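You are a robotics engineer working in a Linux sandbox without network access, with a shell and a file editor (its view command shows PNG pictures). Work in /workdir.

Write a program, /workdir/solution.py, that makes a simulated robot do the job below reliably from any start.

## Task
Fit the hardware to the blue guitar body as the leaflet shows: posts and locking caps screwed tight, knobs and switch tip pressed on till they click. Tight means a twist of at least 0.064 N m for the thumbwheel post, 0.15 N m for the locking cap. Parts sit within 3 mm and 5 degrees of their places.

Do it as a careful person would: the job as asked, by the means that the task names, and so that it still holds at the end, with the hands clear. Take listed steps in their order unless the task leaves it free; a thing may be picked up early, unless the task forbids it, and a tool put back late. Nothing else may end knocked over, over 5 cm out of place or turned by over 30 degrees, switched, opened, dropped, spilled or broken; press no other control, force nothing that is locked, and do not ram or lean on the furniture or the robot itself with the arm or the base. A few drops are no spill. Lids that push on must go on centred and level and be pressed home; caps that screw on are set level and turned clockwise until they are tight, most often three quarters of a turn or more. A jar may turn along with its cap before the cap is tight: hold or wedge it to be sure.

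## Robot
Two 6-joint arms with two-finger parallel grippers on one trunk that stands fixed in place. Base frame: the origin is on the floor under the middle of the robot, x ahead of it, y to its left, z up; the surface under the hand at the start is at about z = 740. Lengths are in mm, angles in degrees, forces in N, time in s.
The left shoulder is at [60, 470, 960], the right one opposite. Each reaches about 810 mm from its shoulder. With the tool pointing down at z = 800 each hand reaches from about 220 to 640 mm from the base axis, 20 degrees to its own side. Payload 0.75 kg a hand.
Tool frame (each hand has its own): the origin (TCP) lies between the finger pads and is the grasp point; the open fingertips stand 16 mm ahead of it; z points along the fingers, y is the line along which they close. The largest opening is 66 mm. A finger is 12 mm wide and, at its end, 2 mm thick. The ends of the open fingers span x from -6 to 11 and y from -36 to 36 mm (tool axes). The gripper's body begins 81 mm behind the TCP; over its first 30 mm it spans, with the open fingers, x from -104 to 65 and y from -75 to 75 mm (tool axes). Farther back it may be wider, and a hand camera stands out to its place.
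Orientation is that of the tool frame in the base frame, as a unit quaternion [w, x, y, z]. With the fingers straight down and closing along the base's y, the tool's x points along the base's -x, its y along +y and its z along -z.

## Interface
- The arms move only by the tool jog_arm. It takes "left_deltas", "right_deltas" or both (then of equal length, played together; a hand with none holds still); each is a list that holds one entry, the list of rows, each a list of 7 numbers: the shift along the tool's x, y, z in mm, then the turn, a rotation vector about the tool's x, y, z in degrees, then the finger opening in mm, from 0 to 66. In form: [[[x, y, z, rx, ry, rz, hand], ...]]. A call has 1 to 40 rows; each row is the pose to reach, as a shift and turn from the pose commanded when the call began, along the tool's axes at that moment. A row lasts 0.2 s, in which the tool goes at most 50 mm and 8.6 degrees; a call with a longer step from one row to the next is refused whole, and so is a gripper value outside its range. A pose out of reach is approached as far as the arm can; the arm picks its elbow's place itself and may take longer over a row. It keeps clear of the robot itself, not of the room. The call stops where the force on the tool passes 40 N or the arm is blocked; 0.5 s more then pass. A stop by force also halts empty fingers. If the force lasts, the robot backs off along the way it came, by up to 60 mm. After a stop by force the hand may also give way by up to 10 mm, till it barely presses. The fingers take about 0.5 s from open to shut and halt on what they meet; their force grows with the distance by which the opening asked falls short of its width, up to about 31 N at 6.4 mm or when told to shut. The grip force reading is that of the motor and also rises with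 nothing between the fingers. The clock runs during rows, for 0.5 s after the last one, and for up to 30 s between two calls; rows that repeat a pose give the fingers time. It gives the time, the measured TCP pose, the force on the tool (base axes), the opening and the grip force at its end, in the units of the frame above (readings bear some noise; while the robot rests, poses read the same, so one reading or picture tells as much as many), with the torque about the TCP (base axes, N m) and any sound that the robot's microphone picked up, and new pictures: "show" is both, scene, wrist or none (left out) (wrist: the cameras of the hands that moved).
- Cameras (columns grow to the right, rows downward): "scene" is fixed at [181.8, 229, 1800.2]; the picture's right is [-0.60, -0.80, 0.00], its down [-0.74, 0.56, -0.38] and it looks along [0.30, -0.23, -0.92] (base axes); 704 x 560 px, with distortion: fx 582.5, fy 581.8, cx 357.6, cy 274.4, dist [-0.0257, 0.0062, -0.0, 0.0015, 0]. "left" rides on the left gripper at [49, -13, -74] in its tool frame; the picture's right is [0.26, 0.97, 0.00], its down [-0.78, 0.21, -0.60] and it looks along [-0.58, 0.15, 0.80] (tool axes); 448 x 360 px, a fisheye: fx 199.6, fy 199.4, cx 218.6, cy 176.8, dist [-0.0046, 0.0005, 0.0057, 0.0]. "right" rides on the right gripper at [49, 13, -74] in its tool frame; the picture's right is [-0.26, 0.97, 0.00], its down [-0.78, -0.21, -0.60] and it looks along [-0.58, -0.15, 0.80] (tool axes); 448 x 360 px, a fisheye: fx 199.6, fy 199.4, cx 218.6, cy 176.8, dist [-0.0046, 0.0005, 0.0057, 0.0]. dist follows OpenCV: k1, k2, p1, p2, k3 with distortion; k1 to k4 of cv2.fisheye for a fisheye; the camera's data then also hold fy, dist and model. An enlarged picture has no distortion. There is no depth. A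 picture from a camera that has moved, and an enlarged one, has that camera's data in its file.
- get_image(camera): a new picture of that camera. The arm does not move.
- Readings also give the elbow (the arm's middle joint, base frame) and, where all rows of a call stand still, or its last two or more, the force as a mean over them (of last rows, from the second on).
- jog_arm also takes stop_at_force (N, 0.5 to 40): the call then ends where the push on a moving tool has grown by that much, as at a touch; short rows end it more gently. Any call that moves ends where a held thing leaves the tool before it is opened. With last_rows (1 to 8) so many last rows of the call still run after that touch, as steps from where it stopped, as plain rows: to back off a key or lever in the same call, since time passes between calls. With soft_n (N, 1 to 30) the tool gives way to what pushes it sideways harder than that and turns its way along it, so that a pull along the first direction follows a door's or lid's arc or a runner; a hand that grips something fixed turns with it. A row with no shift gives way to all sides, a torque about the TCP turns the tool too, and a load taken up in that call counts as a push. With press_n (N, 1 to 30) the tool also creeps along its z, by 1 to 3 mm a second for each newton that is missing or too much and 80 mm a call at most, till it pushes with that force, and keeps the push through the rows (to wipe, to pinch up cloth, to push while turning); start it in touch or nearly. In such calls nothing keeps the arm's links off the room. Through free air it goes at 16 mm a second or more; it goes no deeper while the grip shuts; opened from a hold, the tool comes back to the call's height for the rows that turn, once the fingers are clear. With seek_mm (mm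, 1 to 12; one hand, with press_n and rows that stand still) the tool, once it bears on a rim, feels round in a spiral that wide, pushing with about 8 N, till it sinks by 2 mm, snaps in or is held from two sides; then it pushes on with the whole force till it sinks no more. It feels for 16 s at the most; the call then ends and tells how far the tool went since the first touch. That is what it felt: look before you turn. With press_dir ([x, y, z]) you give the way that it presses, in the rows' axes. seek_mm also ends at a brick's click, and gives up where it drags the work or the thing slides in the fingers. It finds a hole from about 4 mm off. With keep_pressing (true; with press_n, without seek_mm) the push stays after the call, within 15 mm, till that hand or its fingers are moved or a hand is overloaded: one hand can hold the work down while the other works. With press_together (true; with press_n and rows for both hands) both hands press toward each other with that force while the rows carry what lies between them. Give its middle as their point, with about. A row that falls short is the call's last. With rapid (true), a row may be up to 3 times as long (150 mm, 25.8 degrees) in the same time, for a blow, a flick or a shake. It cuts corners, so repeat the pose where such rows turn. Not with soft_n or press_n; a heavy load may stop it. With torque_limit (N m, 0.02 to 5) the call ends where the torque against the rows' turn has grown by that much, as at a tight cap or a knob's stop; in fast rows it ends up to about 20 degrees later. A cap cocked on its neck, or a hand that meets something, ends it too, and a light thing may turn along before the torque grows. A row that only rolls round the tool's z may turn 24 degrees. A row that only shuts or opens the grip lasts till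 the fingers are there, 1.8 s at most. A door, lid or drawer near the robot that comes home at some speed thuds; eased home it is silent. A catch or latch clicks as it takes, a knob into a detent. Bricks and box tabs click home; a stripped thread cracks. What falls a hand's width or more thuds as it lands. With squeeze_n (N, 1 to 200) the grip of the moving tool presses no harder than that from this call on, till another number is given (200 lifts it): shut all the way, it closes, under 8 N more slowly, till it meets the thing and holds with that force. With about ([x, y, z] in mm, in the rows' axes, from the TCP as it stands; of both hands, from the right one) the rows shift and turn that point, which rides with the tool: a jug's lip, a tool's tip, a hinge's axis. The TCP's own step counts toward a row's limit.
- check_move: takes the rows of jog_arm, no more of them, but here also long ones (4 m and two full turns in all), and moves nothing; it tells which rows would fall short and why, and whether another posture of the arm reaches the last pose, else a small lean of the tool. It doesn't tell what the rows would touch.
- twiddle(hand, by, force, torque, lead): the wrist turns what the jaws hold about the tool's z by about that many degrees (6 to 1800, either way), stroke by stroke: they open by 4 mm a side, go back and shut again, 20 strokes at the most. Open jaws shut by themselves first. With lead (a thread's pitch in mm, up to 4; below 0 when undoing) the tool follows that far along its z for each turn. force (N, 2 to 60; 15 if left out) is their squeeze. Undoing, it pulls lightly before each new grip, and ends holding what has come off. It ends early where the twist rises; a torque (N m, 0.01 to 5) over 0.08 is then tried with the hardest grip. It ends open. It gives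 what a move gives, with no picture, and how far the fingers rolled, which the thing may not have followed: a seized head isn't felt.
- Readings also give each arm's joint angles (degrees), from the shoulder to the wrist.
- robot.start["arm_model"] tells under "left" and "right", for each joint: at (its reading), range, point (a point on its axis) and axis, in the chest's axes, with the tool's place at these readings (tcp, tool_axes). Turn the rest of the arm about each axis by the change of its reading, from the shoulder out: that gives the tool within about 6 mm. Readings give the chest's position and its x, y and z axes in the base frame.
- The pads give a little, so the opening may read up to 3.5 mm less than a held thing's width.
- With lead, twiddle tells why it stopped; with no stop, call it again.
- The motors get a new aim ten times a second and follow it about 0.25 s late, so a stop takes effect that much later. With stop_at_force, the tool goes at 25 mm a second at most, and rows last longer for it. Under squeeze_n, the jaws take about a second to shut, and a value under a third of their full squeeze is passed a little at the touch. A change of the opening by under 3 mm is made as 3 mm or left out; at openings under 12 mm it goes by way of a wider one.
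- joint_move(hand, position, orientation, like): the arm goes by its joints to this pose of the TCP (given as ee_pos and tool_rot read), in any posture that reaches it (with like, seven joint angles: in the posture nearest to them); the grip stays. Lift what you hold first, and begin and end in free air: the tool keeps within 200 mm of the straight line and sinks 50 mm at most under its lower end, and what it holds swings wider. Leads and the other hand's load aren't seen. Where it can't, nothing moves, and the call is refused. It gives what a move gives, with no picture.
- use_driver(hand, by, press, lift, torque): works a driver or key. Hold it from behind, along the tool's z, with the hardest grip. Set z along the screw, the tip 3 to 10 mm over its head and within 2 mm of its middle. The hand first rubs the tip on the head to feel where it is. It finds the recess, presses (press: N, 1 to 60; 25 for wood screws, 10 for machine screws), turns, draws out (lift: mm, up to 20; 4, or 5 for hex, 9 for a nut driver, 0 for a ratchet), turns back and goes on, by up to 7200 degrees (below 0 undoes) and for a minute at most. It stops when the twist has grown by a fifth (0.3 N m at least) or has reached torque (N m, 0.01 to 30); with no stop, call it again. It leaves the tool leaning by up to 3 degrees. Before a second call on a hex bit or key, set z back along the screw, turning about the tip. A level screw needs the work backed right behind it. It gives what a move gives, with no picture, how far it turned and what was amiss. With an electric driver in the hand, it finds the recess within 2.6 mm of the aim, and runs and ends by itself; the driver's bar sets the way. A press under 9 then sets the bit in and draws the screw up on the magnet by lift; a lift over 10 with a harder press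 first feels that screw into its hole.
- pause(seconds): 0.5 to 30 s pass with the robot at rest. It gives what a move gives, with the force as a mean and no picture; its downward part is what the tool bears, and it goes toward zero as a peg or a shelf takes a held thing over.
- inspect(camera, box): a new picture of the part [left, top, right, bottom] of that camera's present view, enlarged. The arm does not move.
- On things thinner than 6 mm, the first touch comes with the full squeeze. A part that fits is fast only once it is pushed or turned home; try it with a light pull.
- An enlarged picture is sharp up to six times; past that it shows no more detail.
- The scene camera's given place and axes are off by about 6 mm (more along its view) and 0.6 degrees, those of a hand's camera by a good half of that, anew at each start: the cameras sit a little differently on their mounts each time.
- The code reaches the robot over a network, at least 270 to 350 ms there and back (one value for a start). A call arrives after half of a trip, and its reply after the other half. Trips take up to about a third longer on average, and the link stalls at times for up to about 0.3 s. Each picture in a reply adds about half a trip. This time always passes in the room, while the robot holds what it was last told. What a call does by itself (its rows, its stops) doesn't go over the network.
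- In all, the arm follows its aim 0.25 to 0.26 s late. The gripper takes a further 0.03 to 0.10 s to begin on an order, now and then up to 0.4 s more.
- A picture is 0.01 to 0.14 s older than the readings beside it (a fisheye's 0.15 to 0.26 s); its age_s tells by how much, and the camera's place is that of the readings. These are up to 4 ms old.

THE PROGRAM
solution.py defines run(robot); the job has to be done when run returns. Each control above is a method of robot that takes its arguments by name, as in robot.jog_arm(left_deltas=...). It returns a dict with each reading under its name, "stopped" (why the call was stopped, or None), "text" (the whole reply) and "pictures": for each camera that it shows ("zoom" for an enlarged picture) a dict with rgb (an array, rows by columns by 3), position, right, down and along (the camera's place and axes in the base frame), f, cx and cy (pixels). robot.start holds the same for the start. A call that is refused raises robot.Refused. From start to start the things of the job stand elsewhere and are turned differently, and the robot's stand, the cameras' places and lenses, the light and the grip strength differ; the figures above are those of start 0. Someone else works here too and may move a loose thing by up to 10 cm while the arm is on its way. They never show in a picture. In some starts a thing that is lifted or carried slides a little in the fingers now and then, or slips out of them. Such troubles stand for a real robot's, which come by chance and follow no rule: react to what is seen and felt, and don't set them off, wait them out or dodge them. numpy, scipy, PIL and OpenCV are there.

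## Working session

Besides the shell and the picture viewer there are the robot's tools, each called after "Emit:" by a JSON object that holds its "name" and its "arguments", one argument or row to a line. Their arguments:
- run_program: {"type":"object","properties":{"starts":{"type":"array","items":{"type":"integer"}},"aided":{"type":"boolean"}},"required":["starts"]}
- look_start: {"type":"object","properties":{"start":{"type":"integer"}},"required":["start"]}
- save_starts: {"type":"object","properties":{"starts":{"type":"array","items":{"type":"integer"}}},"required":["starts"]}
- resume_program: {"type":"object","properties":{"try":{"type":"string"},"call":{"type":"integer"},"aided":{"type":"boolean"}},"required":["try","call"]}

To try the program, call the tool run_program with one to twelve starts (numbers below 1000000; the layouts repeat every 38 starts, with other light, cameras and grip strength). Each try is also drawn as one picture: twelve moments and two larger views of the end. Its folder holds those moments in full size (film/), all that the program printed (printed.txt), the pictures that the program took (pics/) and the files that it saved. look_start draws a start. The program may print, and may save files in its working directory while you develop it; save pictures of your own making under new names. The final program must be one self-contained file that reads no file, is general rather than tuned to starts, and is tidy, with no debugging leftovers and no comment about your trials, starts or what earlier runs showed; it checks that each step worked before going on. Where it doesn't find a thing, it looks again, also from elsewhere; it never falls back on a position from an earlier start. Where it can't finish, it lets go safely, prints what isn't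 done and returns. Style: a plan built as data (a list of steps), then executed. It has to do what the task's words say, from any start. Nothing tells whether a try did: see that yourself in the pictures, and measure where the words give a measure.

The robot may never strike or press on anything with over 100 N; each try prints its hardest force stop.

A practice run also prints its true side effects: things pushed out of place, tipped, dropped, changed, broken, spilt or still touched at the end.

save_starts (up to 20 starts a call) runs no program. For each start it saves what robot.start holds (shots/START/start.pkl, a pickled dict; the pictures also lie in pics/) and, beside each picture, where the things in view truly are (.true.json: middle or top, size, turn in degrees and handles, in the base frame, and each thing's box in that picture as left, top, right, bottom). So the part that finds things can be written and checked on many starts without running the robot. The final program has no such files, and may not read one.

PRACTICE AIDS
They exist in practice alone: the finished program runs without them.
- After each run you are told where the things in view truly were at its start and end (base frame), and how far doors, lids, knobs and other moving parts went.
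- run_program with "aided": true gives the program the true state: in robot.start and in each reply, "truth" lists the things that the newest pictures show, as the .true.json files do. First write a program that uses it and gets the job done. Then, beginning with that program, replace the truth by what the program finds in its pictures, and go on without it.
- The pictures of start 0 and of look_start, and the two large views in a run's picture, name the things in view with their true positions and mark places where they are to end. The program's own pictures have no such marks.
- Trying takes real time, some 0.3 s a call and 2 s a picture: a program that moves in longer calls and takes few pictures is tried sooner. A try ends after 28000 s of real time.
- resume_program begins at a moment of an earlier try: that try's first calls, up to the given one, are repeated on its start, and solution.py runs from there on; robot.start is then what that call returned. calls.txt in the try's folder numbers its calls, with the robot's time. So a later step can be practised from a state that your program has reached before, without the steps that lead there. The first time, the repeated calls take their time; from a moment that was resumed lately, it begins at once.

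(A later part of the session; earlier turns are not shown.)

```bash
cd /workdir && cat s/e_find.py s/d_view.py
```

```text
# ------------------------------------------------------------- finding parts

# A part as it was seen. mated: whether it is on its place. studied: whether it was seen from two sides.
Found = namedtuple('Found', 'kind pose score mated studied', defaults=[False, False])
UNSEEN = 0.35       # what a hidden pixel counts for as any colour


def middle_of(part):
    return apply(part.pose, part.kind.middle)


def best_of(matches, default=None):
    return max(matches, key=lambda match: match.score, default=default)


def outline_in(view, points):
    """The outline of a convex solid in a picture, cut off behind the camera."""
    points = points[(points - view.eye) @ view.camera[:3, 2] > 5]
    return cv2.convexHull(np.clip(view.project(points), -1e4, 1e4).astype(np.int32)) if len(points) else None


def classify(view, known=()):
    """Give a view its colour classes, and mark the pixels where a loose part could show."""
    view.classes = colour_classes(view.rgb, view.tint)
    pixels = np.mgrid[:view.size[1]:4, :view.size[0]:4][::-1].reshape(2, -1).T + 1.5
    points = view.on_level(pixels, TABLE)
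    free = (abs(points[:, :2] - TABLE_TOP[:, :2].mean(axis=0)) < np.ptp(TABLE_TOP[:, :2], axis=0) / 2).all(axis=1)
    free[free] = view.shows(points[free], -5)
    on_body = np.array([BODY_AREA.at(view.on_level(pixels, z)) == 0 for z in np.linspace(MAT, 0, 6)])
    top = view.on_level(pixels, 0)
    free &= ~on_body.any(axis=0)
    free[on_body[-1]] = view.shows(top[on_body[-1]], -5) & (BODY_FACE.at(top[on_body[-1]]) == 0)
    view.free = cv2.resize(free.reshape(view.size[::-1] // 4).astype(np.uint8), tuple(view.size), interpolation=0)
    hide(view, known)


def single_out(view, kind, known):
    """Give a view its colour classes with only one kind's colours counting as a part's, wherever they show."""
    view.classes = colour_classes(view.rgb, view.tint)
    view.classes[..., PART] = view.classes[..., kind.colours].max(axis=2)
    view.free = np.ones(view.size[::-1], np.uint8)
    hide(view, [apply(place, solid) for shape, place, _ in view.screens for solid in shape.solids] + known)


def hide(view, solids, margin=2):
    """Mark the pixels that known solids explain."""
    for points in solids:
        outline = outline_in(view, points)
        if outline is not None:
            cv2.fillConvexPoly(view.free, outline, 0)
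            cv2.polylines(view.free, [outline], True, 0, int(2 * margin * scale_at(view, points.mean(axis=0))) + 1)


def scale_at(view, point):
    """Pixels to the millimetre."""
    sight = point - view.eye
    return view.focal[0] / (norm(sight) if view.fisheye else max(sight @ view.camera[:3, 2], norm(sight) / 3))


class Window:
    """A square of a view's colour classes around a point, as seen face on."""

    def __init__(self, view, centre, half, cell):
        self.eye, self.centre, self.cell, self.half = view.eye, centre, cell, int(half / cell) + 1
        self.ahead = unit(centre - view.eye)
        right = unit(np.cross(self.ahead, view.camera[:3, 1]))
        self.axes = np.array([right, np.cross(self.ahead, right)])
        where = view.project(self.points(self.half)).astype(np.float32)
        blur = max(cell * scale_at(view, centre) / 2, 0.3)
        free = cv2.remap(view.free.astype(np.float32), where, None, cv2.INTER_LINEAR)
        self.classes = [cv2.remap(cv2.GaussianBlur(layer, (0, 0), blur), where, None, cv2.INTER_LINEAR) * free
                        + UNSEEN * (1 - free) for layer in cv2.split(view.classes)]

    def points(self, half):
        return self.centre + np.mgrid[-half:half + 1, -half:half + 1][::-1].transpose(1, 2, 0) * self.cell @ self.axes

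    def scores(self, kind, place, half):
        """For each shift of a part, how well its colours show on it and no part shows around it.

        Where chrome mirrors the bench it looks like the bench, so it hardly counts there.
        """
        rays = unit(self.points(half) - self.eye)
        pieces, normals = kind.screen.cast(apply(inverse(place), self.eye), rays.reshape(-1, 3) @ place[:3, :3])
        normals = normals.reshape(rays.shape) @ place[:3, :3].T
        mirrored = rays[..., 2] - 2 * (rays * normals).sum(axis=2) * normals[..., 2] < 0.1
        paint = np.take([*kind.colours, -1], pieces).reshape(mirrored.shape)
        paint[(paint == -1) & (cv2.dilate((paint != -1).astype(np.uint8), np.ones((5, 5))) > 0)] = PART
        masks = {colour: (paint == colour) * np.where(mirrored & (colour == CHROME), 0.015, 1) for colour in (*kind.colours, PART)}
        areas = {colour: mask.sum() + 0.2 for colour, mask in masks.items()}
        total = sum(np.sqrt(areas[colour]) for colour in set(kind.colours))
        return sum(cv2.matchTemplate(self.classes[colour], masks[colour].astype(np.float32), cv2.TM_CCORR)
                   / (-area if colour == PART else np.sqrt(area) * total) for colour, area in areas.items())

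    def best(self, kind, place, half):
        """The best score of a part, and its pose for that, shifted on the level."""
        _, score, _, cells = cv2.minMaxLoc(self.scores(kind, place, half))
        shift = (np.array(cells) + half - self.half) * self.cell @ self.axes
        return score, pose(shift - self.ahead * shift[2] / self.ahead[2]) @ place


def colour_score(kind, place, view):
    """How well a view's colours bear out a part at this pose, from 0 to 1."""
    window = Window(view, apply(place, kind.middle), 1.2 * kind.radius, kind.radius / 24)
    return window.scores(kind, place, window.half)[0, 0]


def rated(kind, found, views, doubt=0):
    """A fitted part, scored by both its edges and its colours."""
    colours = np.mean([colour_score(kind, found.pose, view) for view in views])
    return Found(kind, found.pose, (found.score + colours) / 2 - doubt)


def reach_for(kind, place, view):
    """How many pixels off the edges of a roughly placed part may be."""
    return np.clip(0.15 * kind.radius * scale_at(view, place[:3, 3]), 3, 12)


def levels_under(kind, place):
    """The lowest and highest ground near a part, and the ground under its middle."""
    heights = GROUND.at(apply(place, kind.shape.points * [1.05, 1.05, 1]) + SCATTER[:, None])
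    return heights.min(), heights.max(), GROUND.at(apply(place, kind.middle))


def guesses(kind, view, pixel, reach):
    """The resting poses near a line of sight whose silhouettes match the colours best."""
    level = next((z for z in (0, MAT) if GROUND.at(view.on_level(pixel, z + kind.middle[2])) >= z), TABLE)
    centre = view.on_level(pixel, level + kind.middle[2])
    cell = kind.radius / (24 if kind.large else 14)
    half = int(kind.radius / cell) + 4
    window = Window(view, centre, (half + 1) * cell + reach, cell)
    results = []
    for rest in kind.rests:
        best = [window.best(kind, kind.resting(rest, heading, centre, level), half)
                for heading in kind.headings(rest, 6 if kind.large else 15)]
        results += [this for last, this, following in zip(best[-1:] + best, best, best[1:] + best[:1])
                    if this[0] >= max(last[0], following[0])]
    results.sort(key=lambda result: -result[0])
    return [place for score, place in results[:4] if score > max(0.2, results[0][0] - 0.25)]


def slid(place, view, rise):
    """A pose moved along the line of sight until it is higher by the rise."""
    sight = place[:3, 3] - view.eye
    return pose(sight * rise / sight[2]) @ place


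def rise_to_rest(kind, place, ground=GROUND):
    """How far a part has to rise so that it just touches the ground."""
    points = apply(place, kind.shape.points)
    return (ground.at(points) - points[:, 2]).max()


def tipped(kind, place):
    """The poses in which a part may lie that has tipped over a step near it."""
    middle, ring = apply(place, kind.middle), circle(kind.radius, 0)
    downhill = -unit(GROUND.at(middle + ring) @ ring)
    angles = [min(range(0, 50, 3), key=lambda angle: rise_to_rest(kind, moved_about(place, middle, np.r_[
        downhill * shift, np.cross(Z, downhill) * angle]))) for shift in (0, 4)]
    angles = {angles[0], angles[1] if abs(angles[1] - angles[0]) > 9 else angles[0]} - {0}
    return [moved_about(place, middle, np.r_[0, 0, 0, np.cross(Z, downhill) * angle]) for angle in angles]


def refine(kind, guess, views):
    """The part as it lies near a guessed resting pose: squarely on one level, or tipped at a step."""
    def result(found, level):
        points = apply(found.pose, kind.shape.points)
        sunk = (GROUND_CORE.at(points) > points[:, 2] + 4).any()
        return rated(kind, found, views, 0.02 * (not level) + 0.1 * sunk)

    reach = reach_for(kind, guess, views[0])
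    low, high, under = levels_under(kind, guess)
    results = []
    for level in {low, high, under}:
        start = slid(guess, views[0], level - apply(guess, kind.corners)[:, 2].min())
        if level in levels_under(kind, start):
            found = fit(views, kind.shape, start, [4, 4, 0.3, 0.3, 0.3, 10], reach)
            results.append(result(found, len(set(levels_under(kind, found.pose))) == 1 or lies_flat(kind, found.pose)))
    for start in tipped(kind, guess) if high > low else []:
        for spread in ([4, 4, 2, 8, 8, 10], [2, 2, 1, 4, 4, 5]):
            rise = np.clip(rise_to_rest(kind, start), *np.array([low, high]) - apply(start, kind.corners)[:, 2].min())
            start = (found := fit(views, kind.shape, slid(start, views[0], rise), spread, reach)).pose
        results.append(result(found, False))
    return best_of(results, Found(kind, guess, 0))


def lies_flat(kind, place):
    """Whether a part that overhangs a step is borne by the level under its middle."""
    level = apply(place, kind.corners)[:, 2].min()
    return (abs(GROUND.at(apply(place, kind.middle) + 2 * SCATTER) - level) < 1).all() and \
        levels_under(kind, place)[1] < level + 1


def search(kind, views, pixel, reach):
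    """The best match for a kind of part that rests on the ground around a pixel of the first view."""
    results = []
    for guess in guesses(kind, views[0], pixel, reach):
        others = [view for view in views[1:] if view.shows(apply(guess, kind.corners[::4])).mean() > 0.8]
        results.append(refine(kind, guess, views[:1] + others))
    return best_of(results, Found(kind, np.eye(4), 0))


def loose_guesses(kind, view, point, reach):
    """The best matches for a kind of part in any pose around a point, at a distance that is yet uncertain."""
    window, places = Window(view, point, 1.36 * kind.radius + reach, kind.radius / 14), []
    matches = sorted((window.best(kind, pose(point, rotation) @ pose(-kind.middle), 18) for rotation in kind.turns()),
                     key=lambda match: -match[0] - 0.03 * match[1][2, 2])
    for score, place in matches[:80]:
        if score > 0.25 and len(places) < 14 and all(
                norm(change_to(nearest_alike(kind, place, other), other) / np.repeat([kind.radius / 2, 30], 3)) > 1
                for other in places):
            places.append(place)
    results = []
    for place in places:
        for stretch in (2, 1):
            found = fit([view], kind.shape, place, [4, 4, kind.radius / 8, 12, 12, 12], stretch * reach_for(kind, place, view))
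            place = found.pose
        results.append(rated(kind, found, [view]))
    return sorted(results, key=lambda found: -found.score)[:5]


def borne_out(kind, start, views):
    """A part fitted to views from different sides, and scored by how well each of them shows it."""
    place = fit(views, kind.shape, start, [3, 3, 3, 8, 8, 8], reach_for(kind, start, views[0])).pose
    singles = [fit([view], kind.shape, place, [1, 1, 1, 2, 2, 2], 2 * scale_at(view, place[:3, 3])) for view in views]
    scores = [rated(kind, single, [view]).score for single, view in zip(singles, views)]
    doubt = (0.04 if kind.large else 0.02) * (1 - place[2, 2]) + 0.2 * (rise_to_rest(kind, place, GROUND_CORE) > 18)
    return Found(kind, place, (min(scores) + np.mean(scores)) / 2 - doubt, studied=True)


def cross_checked(guess, first, second):
    """A guess from one view, at the distance at which another view bears it out."""
    kind, middle = guess.kind, middle_of(guess)
    _, other = Window(second, middle, 1.36 * kind.radius + 18, kind.radius / 14).best(kind, guess.pose, 18)
    sights = np.array([middle - first.eye, second.eye - apply(other, kind.middle)]).T
    distance = np.linalg.lstsq(sights, second.eye - first.eye, rcond=None)[0][0]
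    return borne_out(kind, pose(sights[:, 0] * (distance - 1)) @ guess.pose, [first, second])


def polished(found, views):
    """The best match near another. Rows of like features, and ends that look alike, make for false ones."""
    kind = found.kind
    steps = np.diag([kind.radius / 5, kind.radius / 8, kind.radius / 8, 14, 14, 10])
    changes = [*steps, *-steps, np.r_[0, 0, 0, 180 * X], np.r_[0, 0, 0, 90 * X], np.r_[0, 0, 0, -90 * X]]
    for _ in range(4):
        last, found = found, best_of([found] + [
            borne_out(kind, found.pose @ moved_about(np.eye(4), kind.middle, change), views) for change in changes])
        if found.score < last.score + 0.01:
            break
    return found


def triangulated(guesses, views):
    """The best match in two views that comes of guesses from the first; None if there are no guesses."""
    checked = sorted((cross_checked(guess, *views) for guess in guesses), key=lambda found: -found.score)
    return best_of(polished(found, views) for found in checked[:2])


def patches(view):
    """The unexplained coloured patches of a view: their middle pixels, sizes, main colours and wholeness."""
    strong = ((view.classes[..., PART] > 0.55) & (view.free > 0)).astype(np.uint8)
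    count, labels, boxes, _ = cv2.connectedComponentsWithStats(cv2.morphologyEx(strong, cv2.MORPH_CLOSE, np.ones((5, 5))))
    cut = set(labels[cv2.erode(view.free, np.ones((5, 5)), borderValue=0) == 0])
    for label in range(1, count):
        left, top, width, height, area = boxes[label]
        pixel = np.array([left + width / 2, top + height / 2])
        scale = scale_at(view, view.on_level(pixel, MAT))
        if area > max(14 * scale ** 2, 10):
            yield pixel, max(width, height) / scale, view.classes[labels == label].mean(axis=0), label not in cut


def match_patch(kind, views, pixel, size, colours):
    """The best match for a kind of part in a patch, if that is large enough and has its colour."""
    if size < 0.7 * kind.radius or colours[list(kind.colours)].max() < 0.4 * colours[PART]:
        return Found(kind, np.eye(4), 0)
    return search(kind, views, pixel, max(size - kind.radius, kind.radius) / 2)


def find_parts(views, large):
    """The large or the small parts that explain the first view's patches. They are then marked as explained."""
    view, parts = views[0], []
    for pixel, size, colours, whole in sorted(patches(view), key=lambda patch: -patch[1]):
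        for _ in range(3):
            best = best_of(match_patch(kind, views, pixel, size, colours) for kind in KINDS if kind.large == large)
            if best.score < 0.45:
                break
            points = apply(best.pose, best.kind.shape.points)
            if view.shows(points).mean() < (0.6 if large and best.score > 0.6 else 0.85) or \
                    view.sample(view.free, points).mean() < 0.5:
                break
            parts.append(best)
            for other in views:
                hide(other, [apply(best.pose, piece) for piece in best.kind.pieces])
            if size < 2.6 * best.kind.radius:
                break
    return parts

# -------------------------------------------------------------------- vision

Fit = namedtuple('Fit', 'pose score information seen')
Edges = namedtuple('Edges', 'points pixels normals slopes weights outward')


def shrunk(picture, factor):
    """An enlarged picture at a coarser scale."""
    size = 4 * round(len(picture['rgb']) * min(factor, 1) / 4)
    factor = size / len(picture['rgb'])
    return {**picture, 'rgb': cv2.resize(picture['rgb'], (size, size), interpolation=cv2.INTER_AREA), 'f': picture['f'] * factor,
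            'cx': (picture['cx'] + 0.5) * factor - 0.5, 'cy': (picture['cy'] + 0.5) * factor - 0.5}


class View:
    """A picture, the pose of its camera, and the shapes that stand in the way."""

    def __init__(self, picture, camera, screens=(), tint=0.0):
        self.rgb, self.camera, self.screens, self.tint = picture['rgb'], camera, list(screens), tint
        self.focal = np.array([picture['f'], picture.get('fy', picture['f'])])
        self.centre = np.array([picture['cx'], picture['cy']])
        self.fisheye = picture.get('model') == 'fisheye'
        self.bend = np.r_[picture['dist'][::-1], 1] if self.fisheye else None
        self.size = np.array(self.rgb.shape[1::-1])
        self.use(self.rgb)

    def use(self, image):
        """Take the edges from this image."""
        image = cv2.GaussianBlur(np.atleast_3d(image).astype(np.float32), (0, 0), 0.8)
        self.slope = [cv2.Sobel(image, cv2.CV_32F, *axis, scale=1 / 8) for axis in ((1, 0), (0, 1))]
        self.grain = 1.5 + 3 * np.median(norm(np.dstack(self.slope), axis=2))

    @property
    def eye(self):
        return self.camera[:3, 3]

    def project(self, points):
        local = apply(inverse(self.camera), points)
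        side, ahead = local[..., :2], local[..., 2:]
        if self.fisheye:
            angle = np.arctan2(norm(side, axis=-1, keepdims=True), ahead)
            return unit(side) * angle * np.polyval(self.bend, angle ** 2) * self.focal + self.centre
        return side / np.maximum(ahead, 1e-3) * self.focal + self.centre

    def rays(self, pixels):
        side = (np.asarray(pixels, float) - self.centre) / self.focal
        ahead = np.ones_like(side[..., :1])
        if self.fisheye:
            angle = spread = norm(side, axis=-1, keepdims=True)
            for _ in range(4):
                angle = spread / np.polyval(self.bend, angle ** 2)
            side, ahead = unit(side) * np.sin(angle), np.cos(angle)
        return unit(np.concatenate([side, ahead], axis=-1)) @ self.camera[:3, :3].T

    def on_level(self, pixels, z):
        rays = self.rays(pixels)
        return self.eye + rays * (z - self.eye[2]) / np.minimum(rays[..., 2:], -1e-3)

    def sample(self, image, points):
        """The values of an image of this view at the points."""
        columns, rows = np.clip(self.project(points) + 0.5, 0, self.size - 1).astype(int).T
        return image[rows, columns]

    def shows(self, points, border=3):
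        """Which of the points lie in the picture with nothing in front of them."""
        pixels = self.project(points)
        shown = ((pixels > border) & (pixels < self.size - 1 - border)).all(axis=1)
        if self.fisheye:
            shown &= norm(pixels - self.centre, axis=1) < 1.05 * self.focal[0]
        for shape, place, margin in self.screens:
            back = inverse(place)
            shown[shown] = ~shape.hides(apply(back, points[shown]), apply(back, self.eye), margin)
        return shown

    def edges_of(self, shape, place):
        """Where the shape's edges would lie in the picture, and how they move with it."""
        seen, silhouette = shape.visible_edges(apply(inverse(place), self.eye))
        points = apply(place, shape.points[seen])
        shown = self.shows(points)
        seen, points = seen[shown], points[shown]
        pixels, *shifted = self.project(points + 0.01 * np.eye(4, 3, -1)[:, None])
        rates = np.stack(shifted - pixels, axis=-1) / 0.01
        steps = np.einsum('nij,nj->ni', rates, shape.steps[seen] @ place[:3, :3].T)
        normals = unit(steps[:, ::-1] * [1, -1])
        slopes = np.einsum('ni,nij->nj', normals, rates)
        outward = np.sign((slopes * ((shape.left + shape.right)[seen] @ place[:3, :3].T)).sum(axis=1))
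        return Edges(points, pixels, normals, slopes, np.minimum(norm(steps, axis=1) / 4, 1),
                     outward * silhouette[shown])

    def edges_near(self, edges, reach):
        """The offsets and strengths of the picture's edges across each expected one."""
        offsets = np.arange(-np.ceil(reach) - 1, np.ceil(reach) + 2)
        where = (edges.pixels[:, None] + offsets[:, None] * edges.normals[:, None]).astype(np.float32)
        dx, dy = (np.atleast_3d(cv2.remap(slope, where, None, cv2.INTER_LINEAR)) for slope in self.slope)
        nx, ny = edges.normals.T[:, :, None, None]
        across, along = norm(dx * nx + dy * ny, axis=2), norm(dx * ny - dy * nx, axis=2)
        before, here, after = across[:, :-2], across[:, 1:-1], across[:, 2:]
        peak = (here > before) & (here >= after)
        clean = (np.maximum(here - along[:, 1:-1], 0) / self.grain) ** 2
        shift = 0.5 * (before - after) / np.minimum(before - 2 * here + after, -1e-6)
        return offsets[1:-1] + shift * peak, peak * clean / (1 + clean)


def fit(views, shape, start, spread, reach, expected=None):
    """The pose near the start at which the shape's edges match the pictures best.

    spread: the standard deviations (or covariance) of the pose about the expected one.
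    reach: how many pixels off the edges may be at the start.
    """
    expected = start if expected is None else expected
    prior = np.diag([*np.ones(6), 1 / 0.4, shape.radius / 0.3]) ** 2     # also unknown: the blur's width, the exact size
    prior[:6, :6] = np.linalg.inv(np.diag(np.square(spread)) if np.ndim(spread) == 1 else spread)
    place, looks = start, np.zeros(2)
    while True:
        reach = max(reach, 3)
        sampled = [(view, view.edges_of(shape, place)) for view in views]
        sampled = [(edges, *view.edges_near(edges, reach)) for view, edges in sampled if len(edges.points)]
        if not sampled:
            return Fit(place, 0.0, np.zeros((6, 6)), 0.0)
        edges = Edges(*map(np.concatenate, zip(*[sample[0] for sample in sampled])))
        offsets, strengths = (np.vstack([sample[k] for sample in sampled]) for k in (1, 2))
        rates = np.c_[edges.slopes, np.radians(np.cross(edges.points - place[:3, 3], edges.slopes)), edges.outward,
                      ((edges.points - apply(place, shape.points.mean(axis=0))) * edges.slopes).sum(axis=1)]
        pull = prior @ np.r_[change_to(expected, place), 0, 0]
        change = np.r_[np.zeros(6), looks]
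        for width in np.geomspace(reach / 2.2, reach / 4.5, 5):
            match = strengths * np.exp(-0.5 * ((offsets - (rates @ change)[:, None]) / width) ** 2)
            share = match / (match.sum(axis=1, keepdims=True) + 0.15) * edges.weights[:, None] / width ** 2
            information = rates.T @ (rates * share.sum(axis=1, keepdims=True))
            change = np.linalg.solve(information + prior, rates.T @ (share * offsets).sum(axis=1) + pull)
        place, looks = moved(place, change[:6]), change[6:]
        if reach == 3:
            break
        reach /= 1.7
    match = strengths * np.exp(-0.5 * (offsets - (rates @ change)[:, None]) ** 2)
    information = information[:6, :6] - information[:6, 6:] @ np.linalg.solve((information + prior)[6:, 6:], information[6:, :6])
    return Fit(place, np.average(match.max(axis=1), weights=edges.weights), information, edges.weights.sum())
```

```bash
cd /workdir && cat s/g_hand.py s/h_bench.py; cat exp/rec.py exp/x5.py
```

```text
# ---------------------------------------------------------------------- hands

PINCH = np.array([3.4, 0.5, 14.75])        # the middle between the fingertips, in the tool's frame
FINGERTIP = np.array([(-1.8, 0, 0), (8.5, 0, 0), (-1.3, 2, 0), (8, 2, 0)])
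TAPER = np.array([(-7.4, 1.7, -25), (8.7, 1.7, -25), (-7.9, 10.8, -25), (5, 10.8, -25)]) / 25
KNUCKLE = np.array([(x, y, z) for x, z in ((-22, -54), (14, -52), (23, -56), (27, -65), (20, -90), (-22, -90)) for y in (6, 27)])
FINGER_SECTIONS = np.array([(16, -1.8, 8.5, 0, 2), (-9, -9.2, 17.2, 1.7, 12.8), (-34, -19, 24.5, 3, 22),
                            (-75, -30, 30, 3, 45)])      # z, then the spans in x and y
FINGER = np.array([(x, y, z - 16 + PINCH[2]) for z in (16, 13, 10, 6, 1, -4, -10, -17, -25, -34, -50, -70)
                   for section in [[np.interp(-z, -FINGER_SECTIONS[:, 0], side) for side in FINGER_SECTIONS.T]]
                   for x in np.linspace(*section[1:3], 3 if z > 8 else 5) for y in section[3:]])
HOUSING = np.array([(x, y, z) for x in (-42, -6, 30) for y in range(-75, 76, 25) for z in (-72, -103)]
                   + [(x, y, z) for x, z in ((-70, -100), (-100, -92), (-118, -118), (-76, -140)) for y in (-21, 0, 21)]
                   + [(x, y, z) for x, z in ((47, -67), (63, -80), (60, -105)) for y in (-26, -9, 9, 26)]
                   + [(x, y, z) for x in (-35, 35) for y in (-42, 42) for z in (-140, -185, -230)], float)


def finger_points(opening):
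    """Points on both fingers, in the tool's frame."""
    return np.vstack([(FINGER + Y * opening / 2) * [1, side, 1] + Y * PINCH[1] for side in (1, -1)])


def finger_solids(opening, length, *others):
    """So much of both fingers' tapering ends, and other solids that ride on them."""
    solids = np.vstack([FINGERTIP, FINGERTIP + length * TAPER]), *others
    return [(solid + Y * opening / 2) * [1, side, 1] + PINCH * [0, 1, 1] for solid in solids for side in (1, -1)]


def gripper_shape(opening):
    return Shape([*finger_solids(opening, 55, KNUCKLE), block(45, 90, -110, -75, (-10, 0))], spacing=50)


def fingertips(opening):
    """The ends of the fingers as their camera sees them."""
    shape = Shape(finger_solids(opening, 25), spacing=1.5)
    shape.sharp &= shape.points[:, 2] > PINCH[2] - 24.5
    return shape


def pointing(heading, lean):
    """A tool's turn: fingers down and their camera toward the heading's back, then leaned toward the heading."""
    return turn(Z * heading) @ turn(Y * (180 - lean))


def lifted(tool, rise):
    """A tool pose drawn up so that the open fingers slide past what is between them."""
    return pose(unit(Z - tool[2, 1] * tool[:3, 1]) * rise) @ tool


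def paced(waypoints, speed=1.0):
    """Joint angles a row apart along straight joint moves through the waypoints, eased in and out."""
    dense = np.vstack([waypoints[:1]] + [np.linspace(a, b, int(abs(b - a).max() / 3) + 2)[1:]
                                         for a, b in zip(waypoints, waypoints[1:])])
    tools = [forward(joints) for joints in dense]
    steps = [max(norm(change[:3]) / 42, norm(change[3:]) / 7.5, 1e-6) for change in map(change_to, tools[1:], tools)]
    progress = np.r_[0, np.cumsum(steps)] / speed
    count = int(progress[-1] + min(2.2, 0.9 + 3 * np.sqrt(progress[-1])))
    pace = np.minimum(np.minimum(np.arange(count) + 1, np.arange(count, 0, -1)), 2.5) if count else np.ones(1)
    return np.array([np.interp(np.cumsum(pace) / pace.sum() * progress[-1], progress, angles) for angles in dense.T]).T


class Hand:
    """One arm with its gripper and camera. It leads each joint by that joint's sag and friction."""

    HOME = pose((250, 0, 60), pointing(0, 0))
    STIFFNESS = np.radians([110, 265, 250, 65, 100, 30])     # N m for a degree

    def __init__(self, robot, side):
        sign = SIDES[side]
        self.robot, self.side, self.fold = robot, side, np.array([sign, 1, 1, sign, 1, sign])
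        self.base = np.array([60, -470 * sign, 960])
        self.model = Calibration(side, pose(self.base - (490, -70, 793)))
        self.lead = np.array([[0, 0, -0.1, 0, -0.1, 0], [0.1, 0.8, 0.38, 0.16, 0.16, 0.16]]).T     # sag, friction
        self.doubt = np.array([np.diag([0.2, 0.3 * friction]) ** 2 for friction in self.lead[:, 1]])
        self.opening, self.hold, self.clicked = 66.0, None, False
        self.tint, self.lens_shifts = 0.0, []
        self.setbacks = []           # kinds of part, and tool poses from which they could not be taken or put in
        self.lens = View(robot.start['pictures'][side], np.eye(4))
        self.read(robot.start)
        self.aim = None

    def read(self, reply):
        """Take in a reply's readings. The joint angles are rounded, so the tool's pose refines them."""
        self.reply = reply
        joints = np.array(reply[f'{self.side}_joint angles'])[[0, 1, 3, 4, 5, 6]] * self.fold
        tool = pose(reply[f'{self.side}_ee_pos'] - self.base,
                    Rotation.from_quat(np.roll(reply[f'{self.side}_tool_rot'], -1)).as_matrix())
        self.joints = joints + np.linalg.lstsq(np.vstack([jacobian(joints), 1.4 * np.eye(6)]),
                                               np.r_[change_to(tool, forward(joints)), np.zeros(6)], rcond=None)[0]
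        self.width = reply[f'{self.side}_grip_width']
        self.clicked |= 'snap' in reply['text'] or 'click' in reply['text']
        if self.side in reply.get('pictures', {}):
            read_camera = self.camera_in(reply['pictures'][self.side]) @ inverse(MOUNTS[self.side])
            self.lens_shifts.append(read_camera[:3, 3] - forward(self.joints)[:3, 3])

    @property
    def tool(self):
        return self.model.tool(self.joints)

    def camera_in(self, picture):
        u, _, vt = np.linalg.svd(np.array([picture['right'], picture['down'], picture['along']]).T)
        return pose(picture['position'] - self.base, u @ vt)

    def view_of(self, picture, screens):
        """A view from this hand's camera; the picture's data also tell where the arm was."""
        read_tool = pose(-np.median(self.lens_shifts, axis=0)) @ self.camera_in(picture) @ inverse(MOUNTS[self.side])
        self.joints = backward(read_tool)
        width, margin = (self.width + 1.2, 0.4) if self.opening < self.width - 2 else (self.width, 1.5)
        view = View(picture, self.model.camera(self.joints), [(gripper_shape(width), self.tool, margin), *screens], self.tint)
        view.joints, view.tool = self.joints, self.tool
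        return view

    def zoom(self, points, screens=(), detail=4):
        """An enlarged view that takes in the points, with at most so many pixels to the millimetre."""
        self.lens.camera = self.model.camera(self.joints)
        pixels = self.lens.project(points)
        half = np.clip(np.ptp(pixels, axis=0).max() / 2, 30, 150)
        middle = np.clip((pixels.min(axis=0) + pixels.max(axis=0)) / 2, half, self.lens.size - half)
        box = [int(round(value)) for value in (*(middle - half), *(middle + half))]
        picture = self.robot.inspect(camera=self.side, box=box)['pictures']['zoom']
        depth = max(apply(inverse(self.lens.camera), points)[:, 2].mean(), 60)
        return self.view_of(shrunk(picture, detail * depth / picture['f']), screens)

    def resume(self):
        """Tell the arm its pose outright, since rows count from the pose that it was last told."""
        self.aim = self.joints + self.offset(self.joints, 0)
        tool = forward(self.aim)
        with contextlib.suppress(self.robot.Refused):
            self.read(self.robot.joint_move(
                hand=self.side, position=(tool[:3, 3] + self.base).tolist(),
                orientation=np.roll(Rotation.from_matrix(tool[:3, :3]).as_quat(), 1).tolist()))

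    def offset(self, joints, sense):
        """How far the aim has to lead the joints while they move in the given senses."""
        return self.lead[:, 0] - Y[[0, 1, 0, 0, 0, 0]] * 0.15 * (weight_on(joints)[1] - 6.5) + sense * self.lead[:, 1]

    def send(self, aims, opening=None, **options):
        """Give the motors a row for each aim. Tells whether the rows ran to their end."""
        self.opening = self.opening if opening is None else float(np.clip(opening, 0, 66))
        tools = [forward(self.aim)]
        for last, aim in zip([self.aim, *aims], aims):
            change = change_to(forward(aim), tools[-1])
            count = int(max(norm(change[:3]) / 48, norm(change[3:]) / 8.3)) + 1
            tools += [forward(between) for between in np.linspace(last, aim, count + 1)[1:]]
        for first in range(0, len(tools) - 1, 40):
            steps = inverse(tools[first]) @ np.array(tools[first + 1:first + 41])
            rows = [[*step[:3, 3].tolist(), *turn_of(step).tolist(), self.opening] for step in steps]
            extra = {name: value for name, value in options.items() if name != 'show' or first + 41 >= len(tools)}
            try:
                self.read(self.robot.jog_arm(**{f'{self.side}_deltas': [rows]}, **extra))
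            except self.robot.Refused as refusal:
                self.aim = None
                raise Trouble(f'a move was refused ({refusal})') from refusal
            if stopped := self.reply['stopped']:
                break
        self.aim = aims[-1]
        if stopped:
            self.resume()
        if self.hold and self.width < max(self.hold.width - 3, self.hold.width / 2):
            self.hold = None
            raise Trouble('it slipped out of the fingers')
        return not stopped

    def move(self, *waypoints, speed=1.0, free=True, grip=None, **options):
        """Go through joint waypoints, after a grip if one is given. Tells whether the arm got there.

        What a move in free air falls short by teaches the lead.
        """
        if self.aim is None:
            self.resume()
        start, goal = self.joints, waypoints[-1]
        aims, marks, sense = [], start, np.zeros(6)
        if grip is not None:
            aims, options['opening'] = [self.aim], grip
        for joints in paced(np.array([start, *waypoints]), speed):
            moving = abs(joints - marks) > 0.02
            sense, marks = np.where(moving, np.sign(joints - marks), sense), np.where(moving, joints, marks)
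            aims.append(joints + self.offset(joints, sense))
        if not self.send(aims + aims[-1:] * 2 + [goal + self.offset(goal, 0)], **options):
            return False
        if free and abs(goal - self.joints).max() > 4:
            self.resume()
            return False
        if free:
            self.learn(goal - self.joints, sense, goal - start)
        return True

    def learn(self, shortfall, sense, travel):
        for joint in np.flatnonzero(sense):
            doubt, part = self.doubt[joint], np.array([1, sense[joint]])
            doubt += np.diag([0.02 + 0.002 * abs(travel[joint]), 0.003 + 0.0005 * abs(travel[joint])]) ** 2
            gain = doubt @ part / (part @ doubt @ part + 0.06 ** 2)
            self.lead[joint] += gain * np.clip(shortfall[joint], -0.6, 0.6)
            doubt -= np.outer(gain, part @ doubt)

    def grip(self, opening, **options):
        """Open or shut the fingers where they are."""
        return self.send([self.aim], opening, **options)

    def line_to(self, tool, step=12):
        """The joint waypoints of a straight move."""
        start = self.tool
        change = change_to(tool, start)
        count = int(norm(change[:3]) / step) + 1
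        return [self.within_reach(moved(start, change * (k + 1) / count)) for k in range(count)]

    def within_reach(self, tool):
        """The joints for a tool pose, drawn in toward the shoulder if the arm is too short for it."""
        for _ in range(100):
            if span_of(inverse(self.model.shoulder) @ tool) < LONGEST_SPAN + 6:
                break
            tool = pose(2 * unit(self.model.shoulder[:3, 3] - apply(tool, -LINKS[5])) * [1, 1, 0]) @ tool
        return self.model.joints(tool)

    def rates(self, point):
        """How a point of the tool's frame shifts, and the tool turns, for a degree of each joint."""
        rates = jacobian(self.joints + self.model.bend(self.joints))
        rates[:3] += np.radians(np.cross(rates[3:].T, self.tool[:3, :3] @ point)).T
        return rates

    def dip(self, point):
        """The way that a point of the tool's frame goes for each millimetre that the shoulder alone lowers it."""
        way = self.rates(point)[:3, 1]
        return way / -way[2]

    def settle(self, tool, point=PINCH, within=(0.8, 0.8, 1.5), tries=4):
        """Bring a point of the tool's frame to where it is at a tool pose, moving as few of the big joints as may be.

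        within: the tolerances across the way that the shoulder lowers the point, along it, and in the heading.
        """
        across, along, heading = within
        weights = np.diag(1 / np.array([across, across, along, 1.5, 1.5, heading]))
        weights[:2, 2] = self.dip(point)[:2] / across
        for attempt in range(tries + 1):
            error = weights @ np.r_[apply(tool, point) - apply(self.tool, point), change_to(tool, self.tool)[3:]]
            if (abs(error) < 1).all() or attempt == tries:
                return (abs(error) < 2).all()
            rates = weights @ self.rates(point)
            for joints in ([3, 4, 5], [1, 3, 4, 5], [0, 3, 4, 5], [0, 1, 3, 4, 5], list(range(6))):
                step = np.zeros(6)
                step[joints] = np.linalg.lstsq(rates[:, joints], error, rcond=None)[0]
                if (abs(error - rates @ step) < 0.7).all():
                    break
            self.move(self.joints + step)

    def sink(self, depth, point):
        """Lower a point of the tool's frame by the shoulder alone, so that no other joint slips."""
        return self.move(self.joints + Y[[0, 1, 0, 0, 0, 0]] * depth / -self.rates(point)[2, 1], free=False)

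    def push(self, forces, point, joints):
        """Lean on the joints' springs, from these angles, so that a point of the tool's frame pushes straight down."""
        bends = np.degrees(self.rates(point)[2] / -1000) / self.STIFFNESS
        rest = joints + self.offset(joints, np.clip(bends * 200, -1, 1))
        return self.send([rest + bends * force for force in forces])

    def bear_down(self, forces, point, travel):
        """Push straight down harder and harder, until there is a click or the point gives way too far."""
        start, force, joints = self.tool, 3, self.joints
        for harder in forces:
            if not self.push([*np.linspace(force, harder, 4), harder, harder], point, joints):
                return
            force, way = harder, apply(self.tool, point) - apply(start, point)
            joints = self.within_reach(raised(start, way[2]))
            if self.clicked or norm(way[:2]) > 4 or -way[2] > travel:
                break
        self.push(np.linspace(force, 0, 4), point, joints)


class Bench:
    """What is known of the things on the bench."""

    def __init__(self):
        self.loose, self.fitted = [], []
        self.leaflet, self.leaflet_width = pose((190, 0, 0)), 1.8
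        self.platform = -240

    def screens(self, without=()):
        """What may hide the body's landmarks from a camera."""
        return [(part.kind.screen, part.pose, 1) for part in self.fitted if part.kind.shape not in without]

    def note(self, parts):
        """Add loose parts, in place of those that were thought to lie there."""
        def displaces(part, other):
            if part.kind.resembles(other.kind):
                return norm(middle_of(other) - middle_of(part)) < 7
            back = inverse(part.pose)
            return other.kind.radius < part.kind.radius and part.kind.screen.hides(
                apply(back, [middle_of(other)]), apply(back, middle_of(other) - 99 * Z), 1)[0]

        for part in parts:
            self.loose = [other for other in self.loose if not displaces(part, other)] + [part]

    def mate(self, part=None):
        """Note the one part that is on its place but not yet fitted, or that there is none."""
        self.loose = [other for other in self.loose if not other.mated] + [part] * (part is not None)
        return part

    def of_kind(self, kind):
        return [part for part in self.loose if part.kind is kind]

    def forget(self, part):
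        self.loose = [other for other in self.loose if other is not part]

    def solids(self, heeded=lambda part: True):
        return FITTINGS + [apply(part.pose, piece) for part in self.loose + self.fitted if heeded(part)
                           for piece in part.kind.pieces]

    def obstacles(self, without=None):
        relief = Relief(GROUND.heights)
        for solid in self.solids(lambda part: part is not without):
            relief.add(solid)
        for back in range(-4, 145, 4):
            half = 212 * self.leaflet_width + 6
            relief.add(apply(self.leaflet, oblong(90, half, TABLE + 1.8 * (back + 8), (back + 90, 0))))
        relief.add(oblong(200, 700, 45, (self.platform - 200, 0)))
        relief.add(oblong(700, 50, 600, (0, WALL - 50)))
        return Obstacles(relief)


class Obstacles:
    """Tells how much room a gripper has."""

    def __init__(self, relief):
        self.relief, self.near, self.wary, self.wide = relief, *(relief.widened(margin) for margin in (1, 3, 9))

    def clearance(self, relief, tools, points):
        points = np.swapaxes(tools[..., :3, :3].astype(np.float32) @ points.T.astype(np.float32)
                             + tools[..., :3, 3:].astype(np.float32), -1, -2)
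        return (points[..., 2] - relief.at(points)).min(axis=-1)

    def tightness(self, tools, opening):
        """How tight it is around the gripper at each pose; infinite if it touches something."""
        fingers = finger_points(opening)
        least = np.minimum(self.clearance(self.near, tools, fingers), self.clearance(self.wide, tools, HOUSING) - 3)
        costs = 0.6 * ramp(least, 2, 0.4) + (self.clearance(self.wary, tools, fingers) < 0) + (least < 0.4) * (6 - 2 * least)
        return np.where(least > -1.5, costs, np.inf)

    def headroom(self, tools, opening, load=np.zeros((0, 3))):
        """How high the gripper and its load are over everything near them."""
        return self.clearance(self.wide, tools, np.vstack([finger_points(opening)[::2], HOUSING, load]))

    def in_sight(self, eyes, point):
        """Whether nothing rises into the lines from a point to the eyes."""
        lines = point + unit(eyes - point)[..., None, :] * np.geomspace(22, 250, 24)[:, None]
        return (lines[..., 2] > self.wary.at(lines)).all(axis=-1)
import pickle, time, os, sys, traceback
np.set_printoptions(precision=2, suppress=True, linewidth=200)
class Rec:
    n = 0; t = 0.0; truth = None
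    def __init__(s, robot, first=0):
        s.robot = robot; s.start = robot.start; s.Refused = robot.Refused; Rec.n = first
        s.f = open('log.pkl', 'wb') if type(robot).__name__ != 'Replay' else None
        s.keep('start', {}, robot.start)
    def keep(s, name, k, r):
        Rec.t = r.get('time', Rec.t); Rec.truth = r.get('truth', Rec.truth)
        if s.f:
            r = dict(r); r['pictures'] = {c: {**p, 'rgb': None} for c, p in r.get('pictures', {}).items()}
            pickle.dump((Rec.n, name, k, r), s.f); s.f.flush()
    def __getattr__(s, name):
        def call(**k):
            r = getattr(s.robot, name)(**k); Rec.n += 1; s.keep(name, k, r)
            if r.get('stopped'): say('STOPPED', r['stopped'])
            for line in r.get('text', '').splitlines():
                if 'sound' in line or 'heard' in line or 'click' in line: say('SOUND', line)
            return r
        return call
def say(*a):
    with open('dev.txt', 'a') as f: print('[%d %.0f]' % (Rec.n, Rec.t), *a, file=f)
def which(robot):
    for s in range(20):
        st = pickle.load(open(f'/workdir/shots/{s}/start.pkl', 'rb'))
        if np.allclose(st['pictures']['scene']['position'], robot.start['pictures']['scene']['position'], atol=.5): return s
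class _P(pickle.Pickler):
    def persistent_id(s, o):
        if isinstance(o, Rec): return 'robot'
        if isinstance(o, (type, Kind, Shape)):
            for k, v in globals().items():
                if v is o: return k
def checkpoint(fitter, tag):
    with open(f'state_{Rec.n}_{tag}.pkl', 'wb') as f: _P(f).dump(fitter)
def restore(path, robot):
    class U(pickle.Unpickler):
        def persistent_load(s, k): return robot if k == 'robot' else globals()[k]
    return U(open(path, 'rb')).load()
def brief(p): return '%s %s t%.0f h%.0f sc%.2f' % (p.kind.name, middle_of(p).round(1), angle_between(p.pose[:3, 2], Z), bearing(p.pose[:3, 0 if abs(p.pose[2, 2]) > .9 else 2]), p.score)
def wrap(owner, name, after=None, before=None):
    space = owner if isinstance(owner, dict) else None
    f = space[name] if space else getattr(owner, name)
    def g(*a, **k):
        b = before(*a, **k) if before else None
        r = f(*a, **k)
        if after: after(r, b, *a, **k)
        return r
    space.__setitem__(name, g) if space else setattr(owner, name, g)
G = globals(); LAST = {'fits': []}
wrap(G, 'fit', lambda r, b, *a, **k: (LAST.update(fit=r, views=a[0]), LAST['fits'].append(r), LAST['fits'].__delitem__(slice(1, -12))))
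wrap(G, 'find_parts', lambda r, b, *a, **k: [say('  found', brief(p)) for p in r])
wrap(G, 'find_leaflet', lambda r, b, *a: say('leaflet', r[0][:2, 3], bearing(r[0][:, 0]).round(), round(r[1], 2)))
def lean(T): return '%.0f' % (angle_between(T[:3, 2], -Z) * np.sign(T[2, 0] * -1 + 1e-9))
wrap(G, 'plan', lambda r, b, p, *a: say('plan', brief(p), 'NONE') if r is None else say('plan', brief(p), 'w', r.width, r.hand.side, 'final' if r.final else 'via %s' % brief(p._replace(pose=r.target)), 'lean', lean(r.source @ r.grasp), lean(r.target @ r.grasp), 'tips', apply(r.grasp, PINCH), 'open', r.opening))
wrap(G, 'best_stroke', lambda r, b, *a: say('stroke', r[0].side, 5 * len(r[1]) - 5, 'lean', lean(r[1][0]), 'tips', apply(r[1][0], PINCH)))
wrap(Lookout, 'calibrate', lambda r, b, s, h: say('calibrated', h.side, len(r), h.model.errors, 'tint %.2f' % h.tint))
wrap(Lookout, 'look_again', lambda r, b, s, h, p: say('  again', brief(r[0]), middle_of(r[0]) - middle_of(p)))
for _n in ('measure',):
    wrap(Hold, _n, lambda r, b, s, *a, n=_n: say(' ', n, *np.round(a, 1), change_to(s.seat, b), 'sc %.2f last %.2f' % (LAST['fits'][0].score, LAST['fits'][-1].score), 'y %.2f' % apply(s.seat, s.kind.middle)[1], 'w', s.hand.width), lambda s, *a: (LAST.update(fits=[]), s.seat)[1])
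wrap(Fitter, 'sight_body', lambda r, b, s, h, st, *a: say('  body', change_to(r @ st.place(0), st.place(0)), 'sc %.2f seen %.0f' % (LAST['fits'][0].score, LAST['fits'][0].seen)), lambda *a: LAST.update(fits=[]))
wrap(Fitter, 'sight_mate', lambda r, b, s, h, st, sh, *a: say('  mate', change_to(r @ st.place(0), sh @ st.place(0)), 'sc %.2f seen %.0f' % (LAST['fit'].score, LAST['fit'].seen)))
wrap(Fitter, 'examine', lambda r, b, s, st: say('  examine', st.name, change_to(r.pose, st.place(0)), 'sc %.2f views %d' % (r.score, len(LAST['views'])), 'BEARS' if st.bears(r, st.seat) else 'PERCHED'))
wrap(Fitter, 'sight_place', lambda r, b, s, st: say('  sighted', s.out[0].side, 'slant %.0f bearing %.0f dist %.0f' % (angle_between(r.eye - st.place(st.seat)[:3, 3], Z), bearing(r.eye - st.place(0)[:3, 3]), norm(r.eye - st.place(st.seat)[:3, 3]))))
wrap(Twist, 'stroke', lambda r, b, s, most, **k: (setattr(s, 'last', k), say('  turn %.0f' % (s.turned - b[0]), 'STOP' if r else '', 'wary' if 'torque_limit' in k else '', 'MISS' * (s.misses > b[1]), 'of %.0f' % most, k.get('torque_limit', ''))), lambda s, *a, **k: (s.turned, s.misses))
wrap(Twist, 'withdraw', None, lambda s, **k: (not k and s.last == {} and s.strokes < 60 and s.tools is not None and getattr(s, 'sense', 1)) and say('  CHECK', s.stroke(25, torque_limit=0.15 if s.squeeze > 100 else 0.1)))
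wrap(Fitter, 'tighten', lambda r, b, s, *a: say('  twisted', r))
wrap(Fitter, 'reframe', lambda r, b, s, c: say('  REFRAME', change_to(c, np.eye(4))))
wrap(Lookout, 'study', lambda r, b, s, k, p, reach: say('  study', k.name, p, reach, '->', r and brief(r), LAST.pop('tri', '')))
wrap(G, 'triangulated', lambda r, b, g, v: LAST.setdefault('tri', []).append(r and '%s %.2f>%.2f' % (r.kind.name, g[0].score, r.score)))
wrap(Fitter, 'sinks_in', lambda r, b, s, hold, st, mouth: say('  sinks', r, change_to(hold.pose, mouth)))
wrap(Hand, 'settle', lambda r, b, h, T, point=PINCH, *a, **k: say('  settle', b[0], '->', apply(h.tool, point) - apply(T, point), change_to(h.tool, T)[3:], Rec.n - b[1], 'calls'), lambda h, T, point=PINCH, *a, **k: (apply(h.tool, point) - apply(T, point), Rec.n))
wrap(Hand, 'sink', lambda r, b, h, d, p: say('  sink %.1f' % d, b, '->', apply(h.tool, p), 'F', h.reply[h.side + '_ft_force']), lambda h, d, p: apply(h.tool, p))
wrap(Fitter, 'insert', lambda r, b, s, hold, st, mouth, sh: say('  inserted', change_to(hold.pose, sh @ mouth), 'z %.1f' % hold.height))
wrap(Hand, 'push', lambda r, b, h, F, p, q: say('  push', F[-1], h.joints - q, apply(h.tool, p), 'F', h.reply.get(h.side + '_mean force'), h.clicked))
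wrap(Hold, 'lower', lambda r, b, s, level: say('  lowered %.1f' % level, s.pose[:3, 3], 'F', s.hand.reply[s.hand.side + '_ft_force']))
wrap(Lookout, 'hunt', lambda r, b, s, k, *p: say('  hunted', k.name, len(s.bench.of_kind(k))))
wrap(G, 'best_press', lambda r, b, *a: say('press', r[0].side, 'lean', lean(r[1])))
def near(name): return [t[1:] for t in truths(name) if abs(t[1][1] + 50) < 190 and t[1][2] > 775]
_print = print
def print(*a, **k): _print(*a, **k); k or say('PRINT', *a)
def truths(name=None):
    return [(t['name'], t['centre'], t.get('tilt'), t.get('yaw')) for t in (Rec.truth or []) if name is None or name in t['name']]
def _name(o): return next((k for k, v in G.items() if v is o), None)
def _fit(r, b, views, shape, start, *a, **k):
    who = sys._getframe(2).f_code.co_name
    who = who if who != 'g' else sys._getframe(3).f_code.co_name
    if who not in ('refine', 'calibrate', 'borne_out', 'loose_guesses') and sys._getframe(3).f_code.co_name != 'borne_out' and not hasattr(G.get('ROBOT'), 'replay_only'):
        name = next((_name(k) + '.shape' for k in KINDS if k.shape is shape), None) or _name(shape) or next(('PLAN[%d].mate[0]' % i for i, s in enumerate(PLAN) if s.mate[0] is shape), '?')
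        with open('fits.pkl', 'ab') as f: pickle.dump((Rec.n, who, name, start, a, tuple(r)), f)
wrap(G, 'fit', _fit)
def _place(v, b, s, st):
    with open('places.pkl', 'ab') as f: pickle.dump((Rec.n, next(i for i, p in enumerate(PLAN) if p.name == st.name), v.camera), f)
wrap(Fitter, 'sight_place', _place)
def _view(v, b, h, picture, screens):
    with open('seen.pkl', 'ab') as f:
        pickle.dump((Rec.n, h.side, v.camera, v.tool, v.tint, h.width, h.opening, [(next((_name(k) + '.screen' for k in KINDS if k.screen is sh), None) or _name(sh), T, m) for sh, T, m in screens], len(v.rgb)), f)
wrap(Hand, 'view_of', _view)
LIMIT = 3600
NEEDS = {2: [0], 3: [1], 6: [4, 5], **{k: [6] for k in range(7, 13)}, 14: [13], 15: [13]}
_carry, _advance, FAILED = Fitter.carry_out, Fitter.advance, set()
def carry_out(self, step):
    k = next(i for i, p in enumerate(PLAN) if p is step); t = Rec.t
    if FAILED & set(NEEDS.get(k, [])): return FAILED.add(k)
    say('STEP', k, step.name, 'known', ''.join(sorted(p.kind.name.split()[-1][0] for p in self.bench.loose)))
    lenses = [h.lens for h in self.hands]
    for h in self.hands: h.lens.slope = h.lens.rgb = None; h.reply = {**h.reply, 'pictures': {}}
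    checkpoint(self, k)
    try: _carry(self, step); say('DONE', k, '%.0f s' % (Rec.t - t))
    except Trouble as e: print('FAILED', k, e); FAILED.add(k); self.empty_hands(); self.bench.mate(None)
def advance(self, *a):
    if Rec.t > LIMIT: raise RuntimeError('late')
    return _advance(self, *a)
Fitter.carry_out, Fitter.advance, ATTEMPTS = carry_out, advance, 10
_run = run
def run(robot):
    robot = Rec(robot); t0 = time.process_time()
    try: _run(robot)
    except Exception: say(traceback.format_exc()); _print(traceback.format_exc()[-200:])
    say('END cpu', time.process_time() - t0)
```

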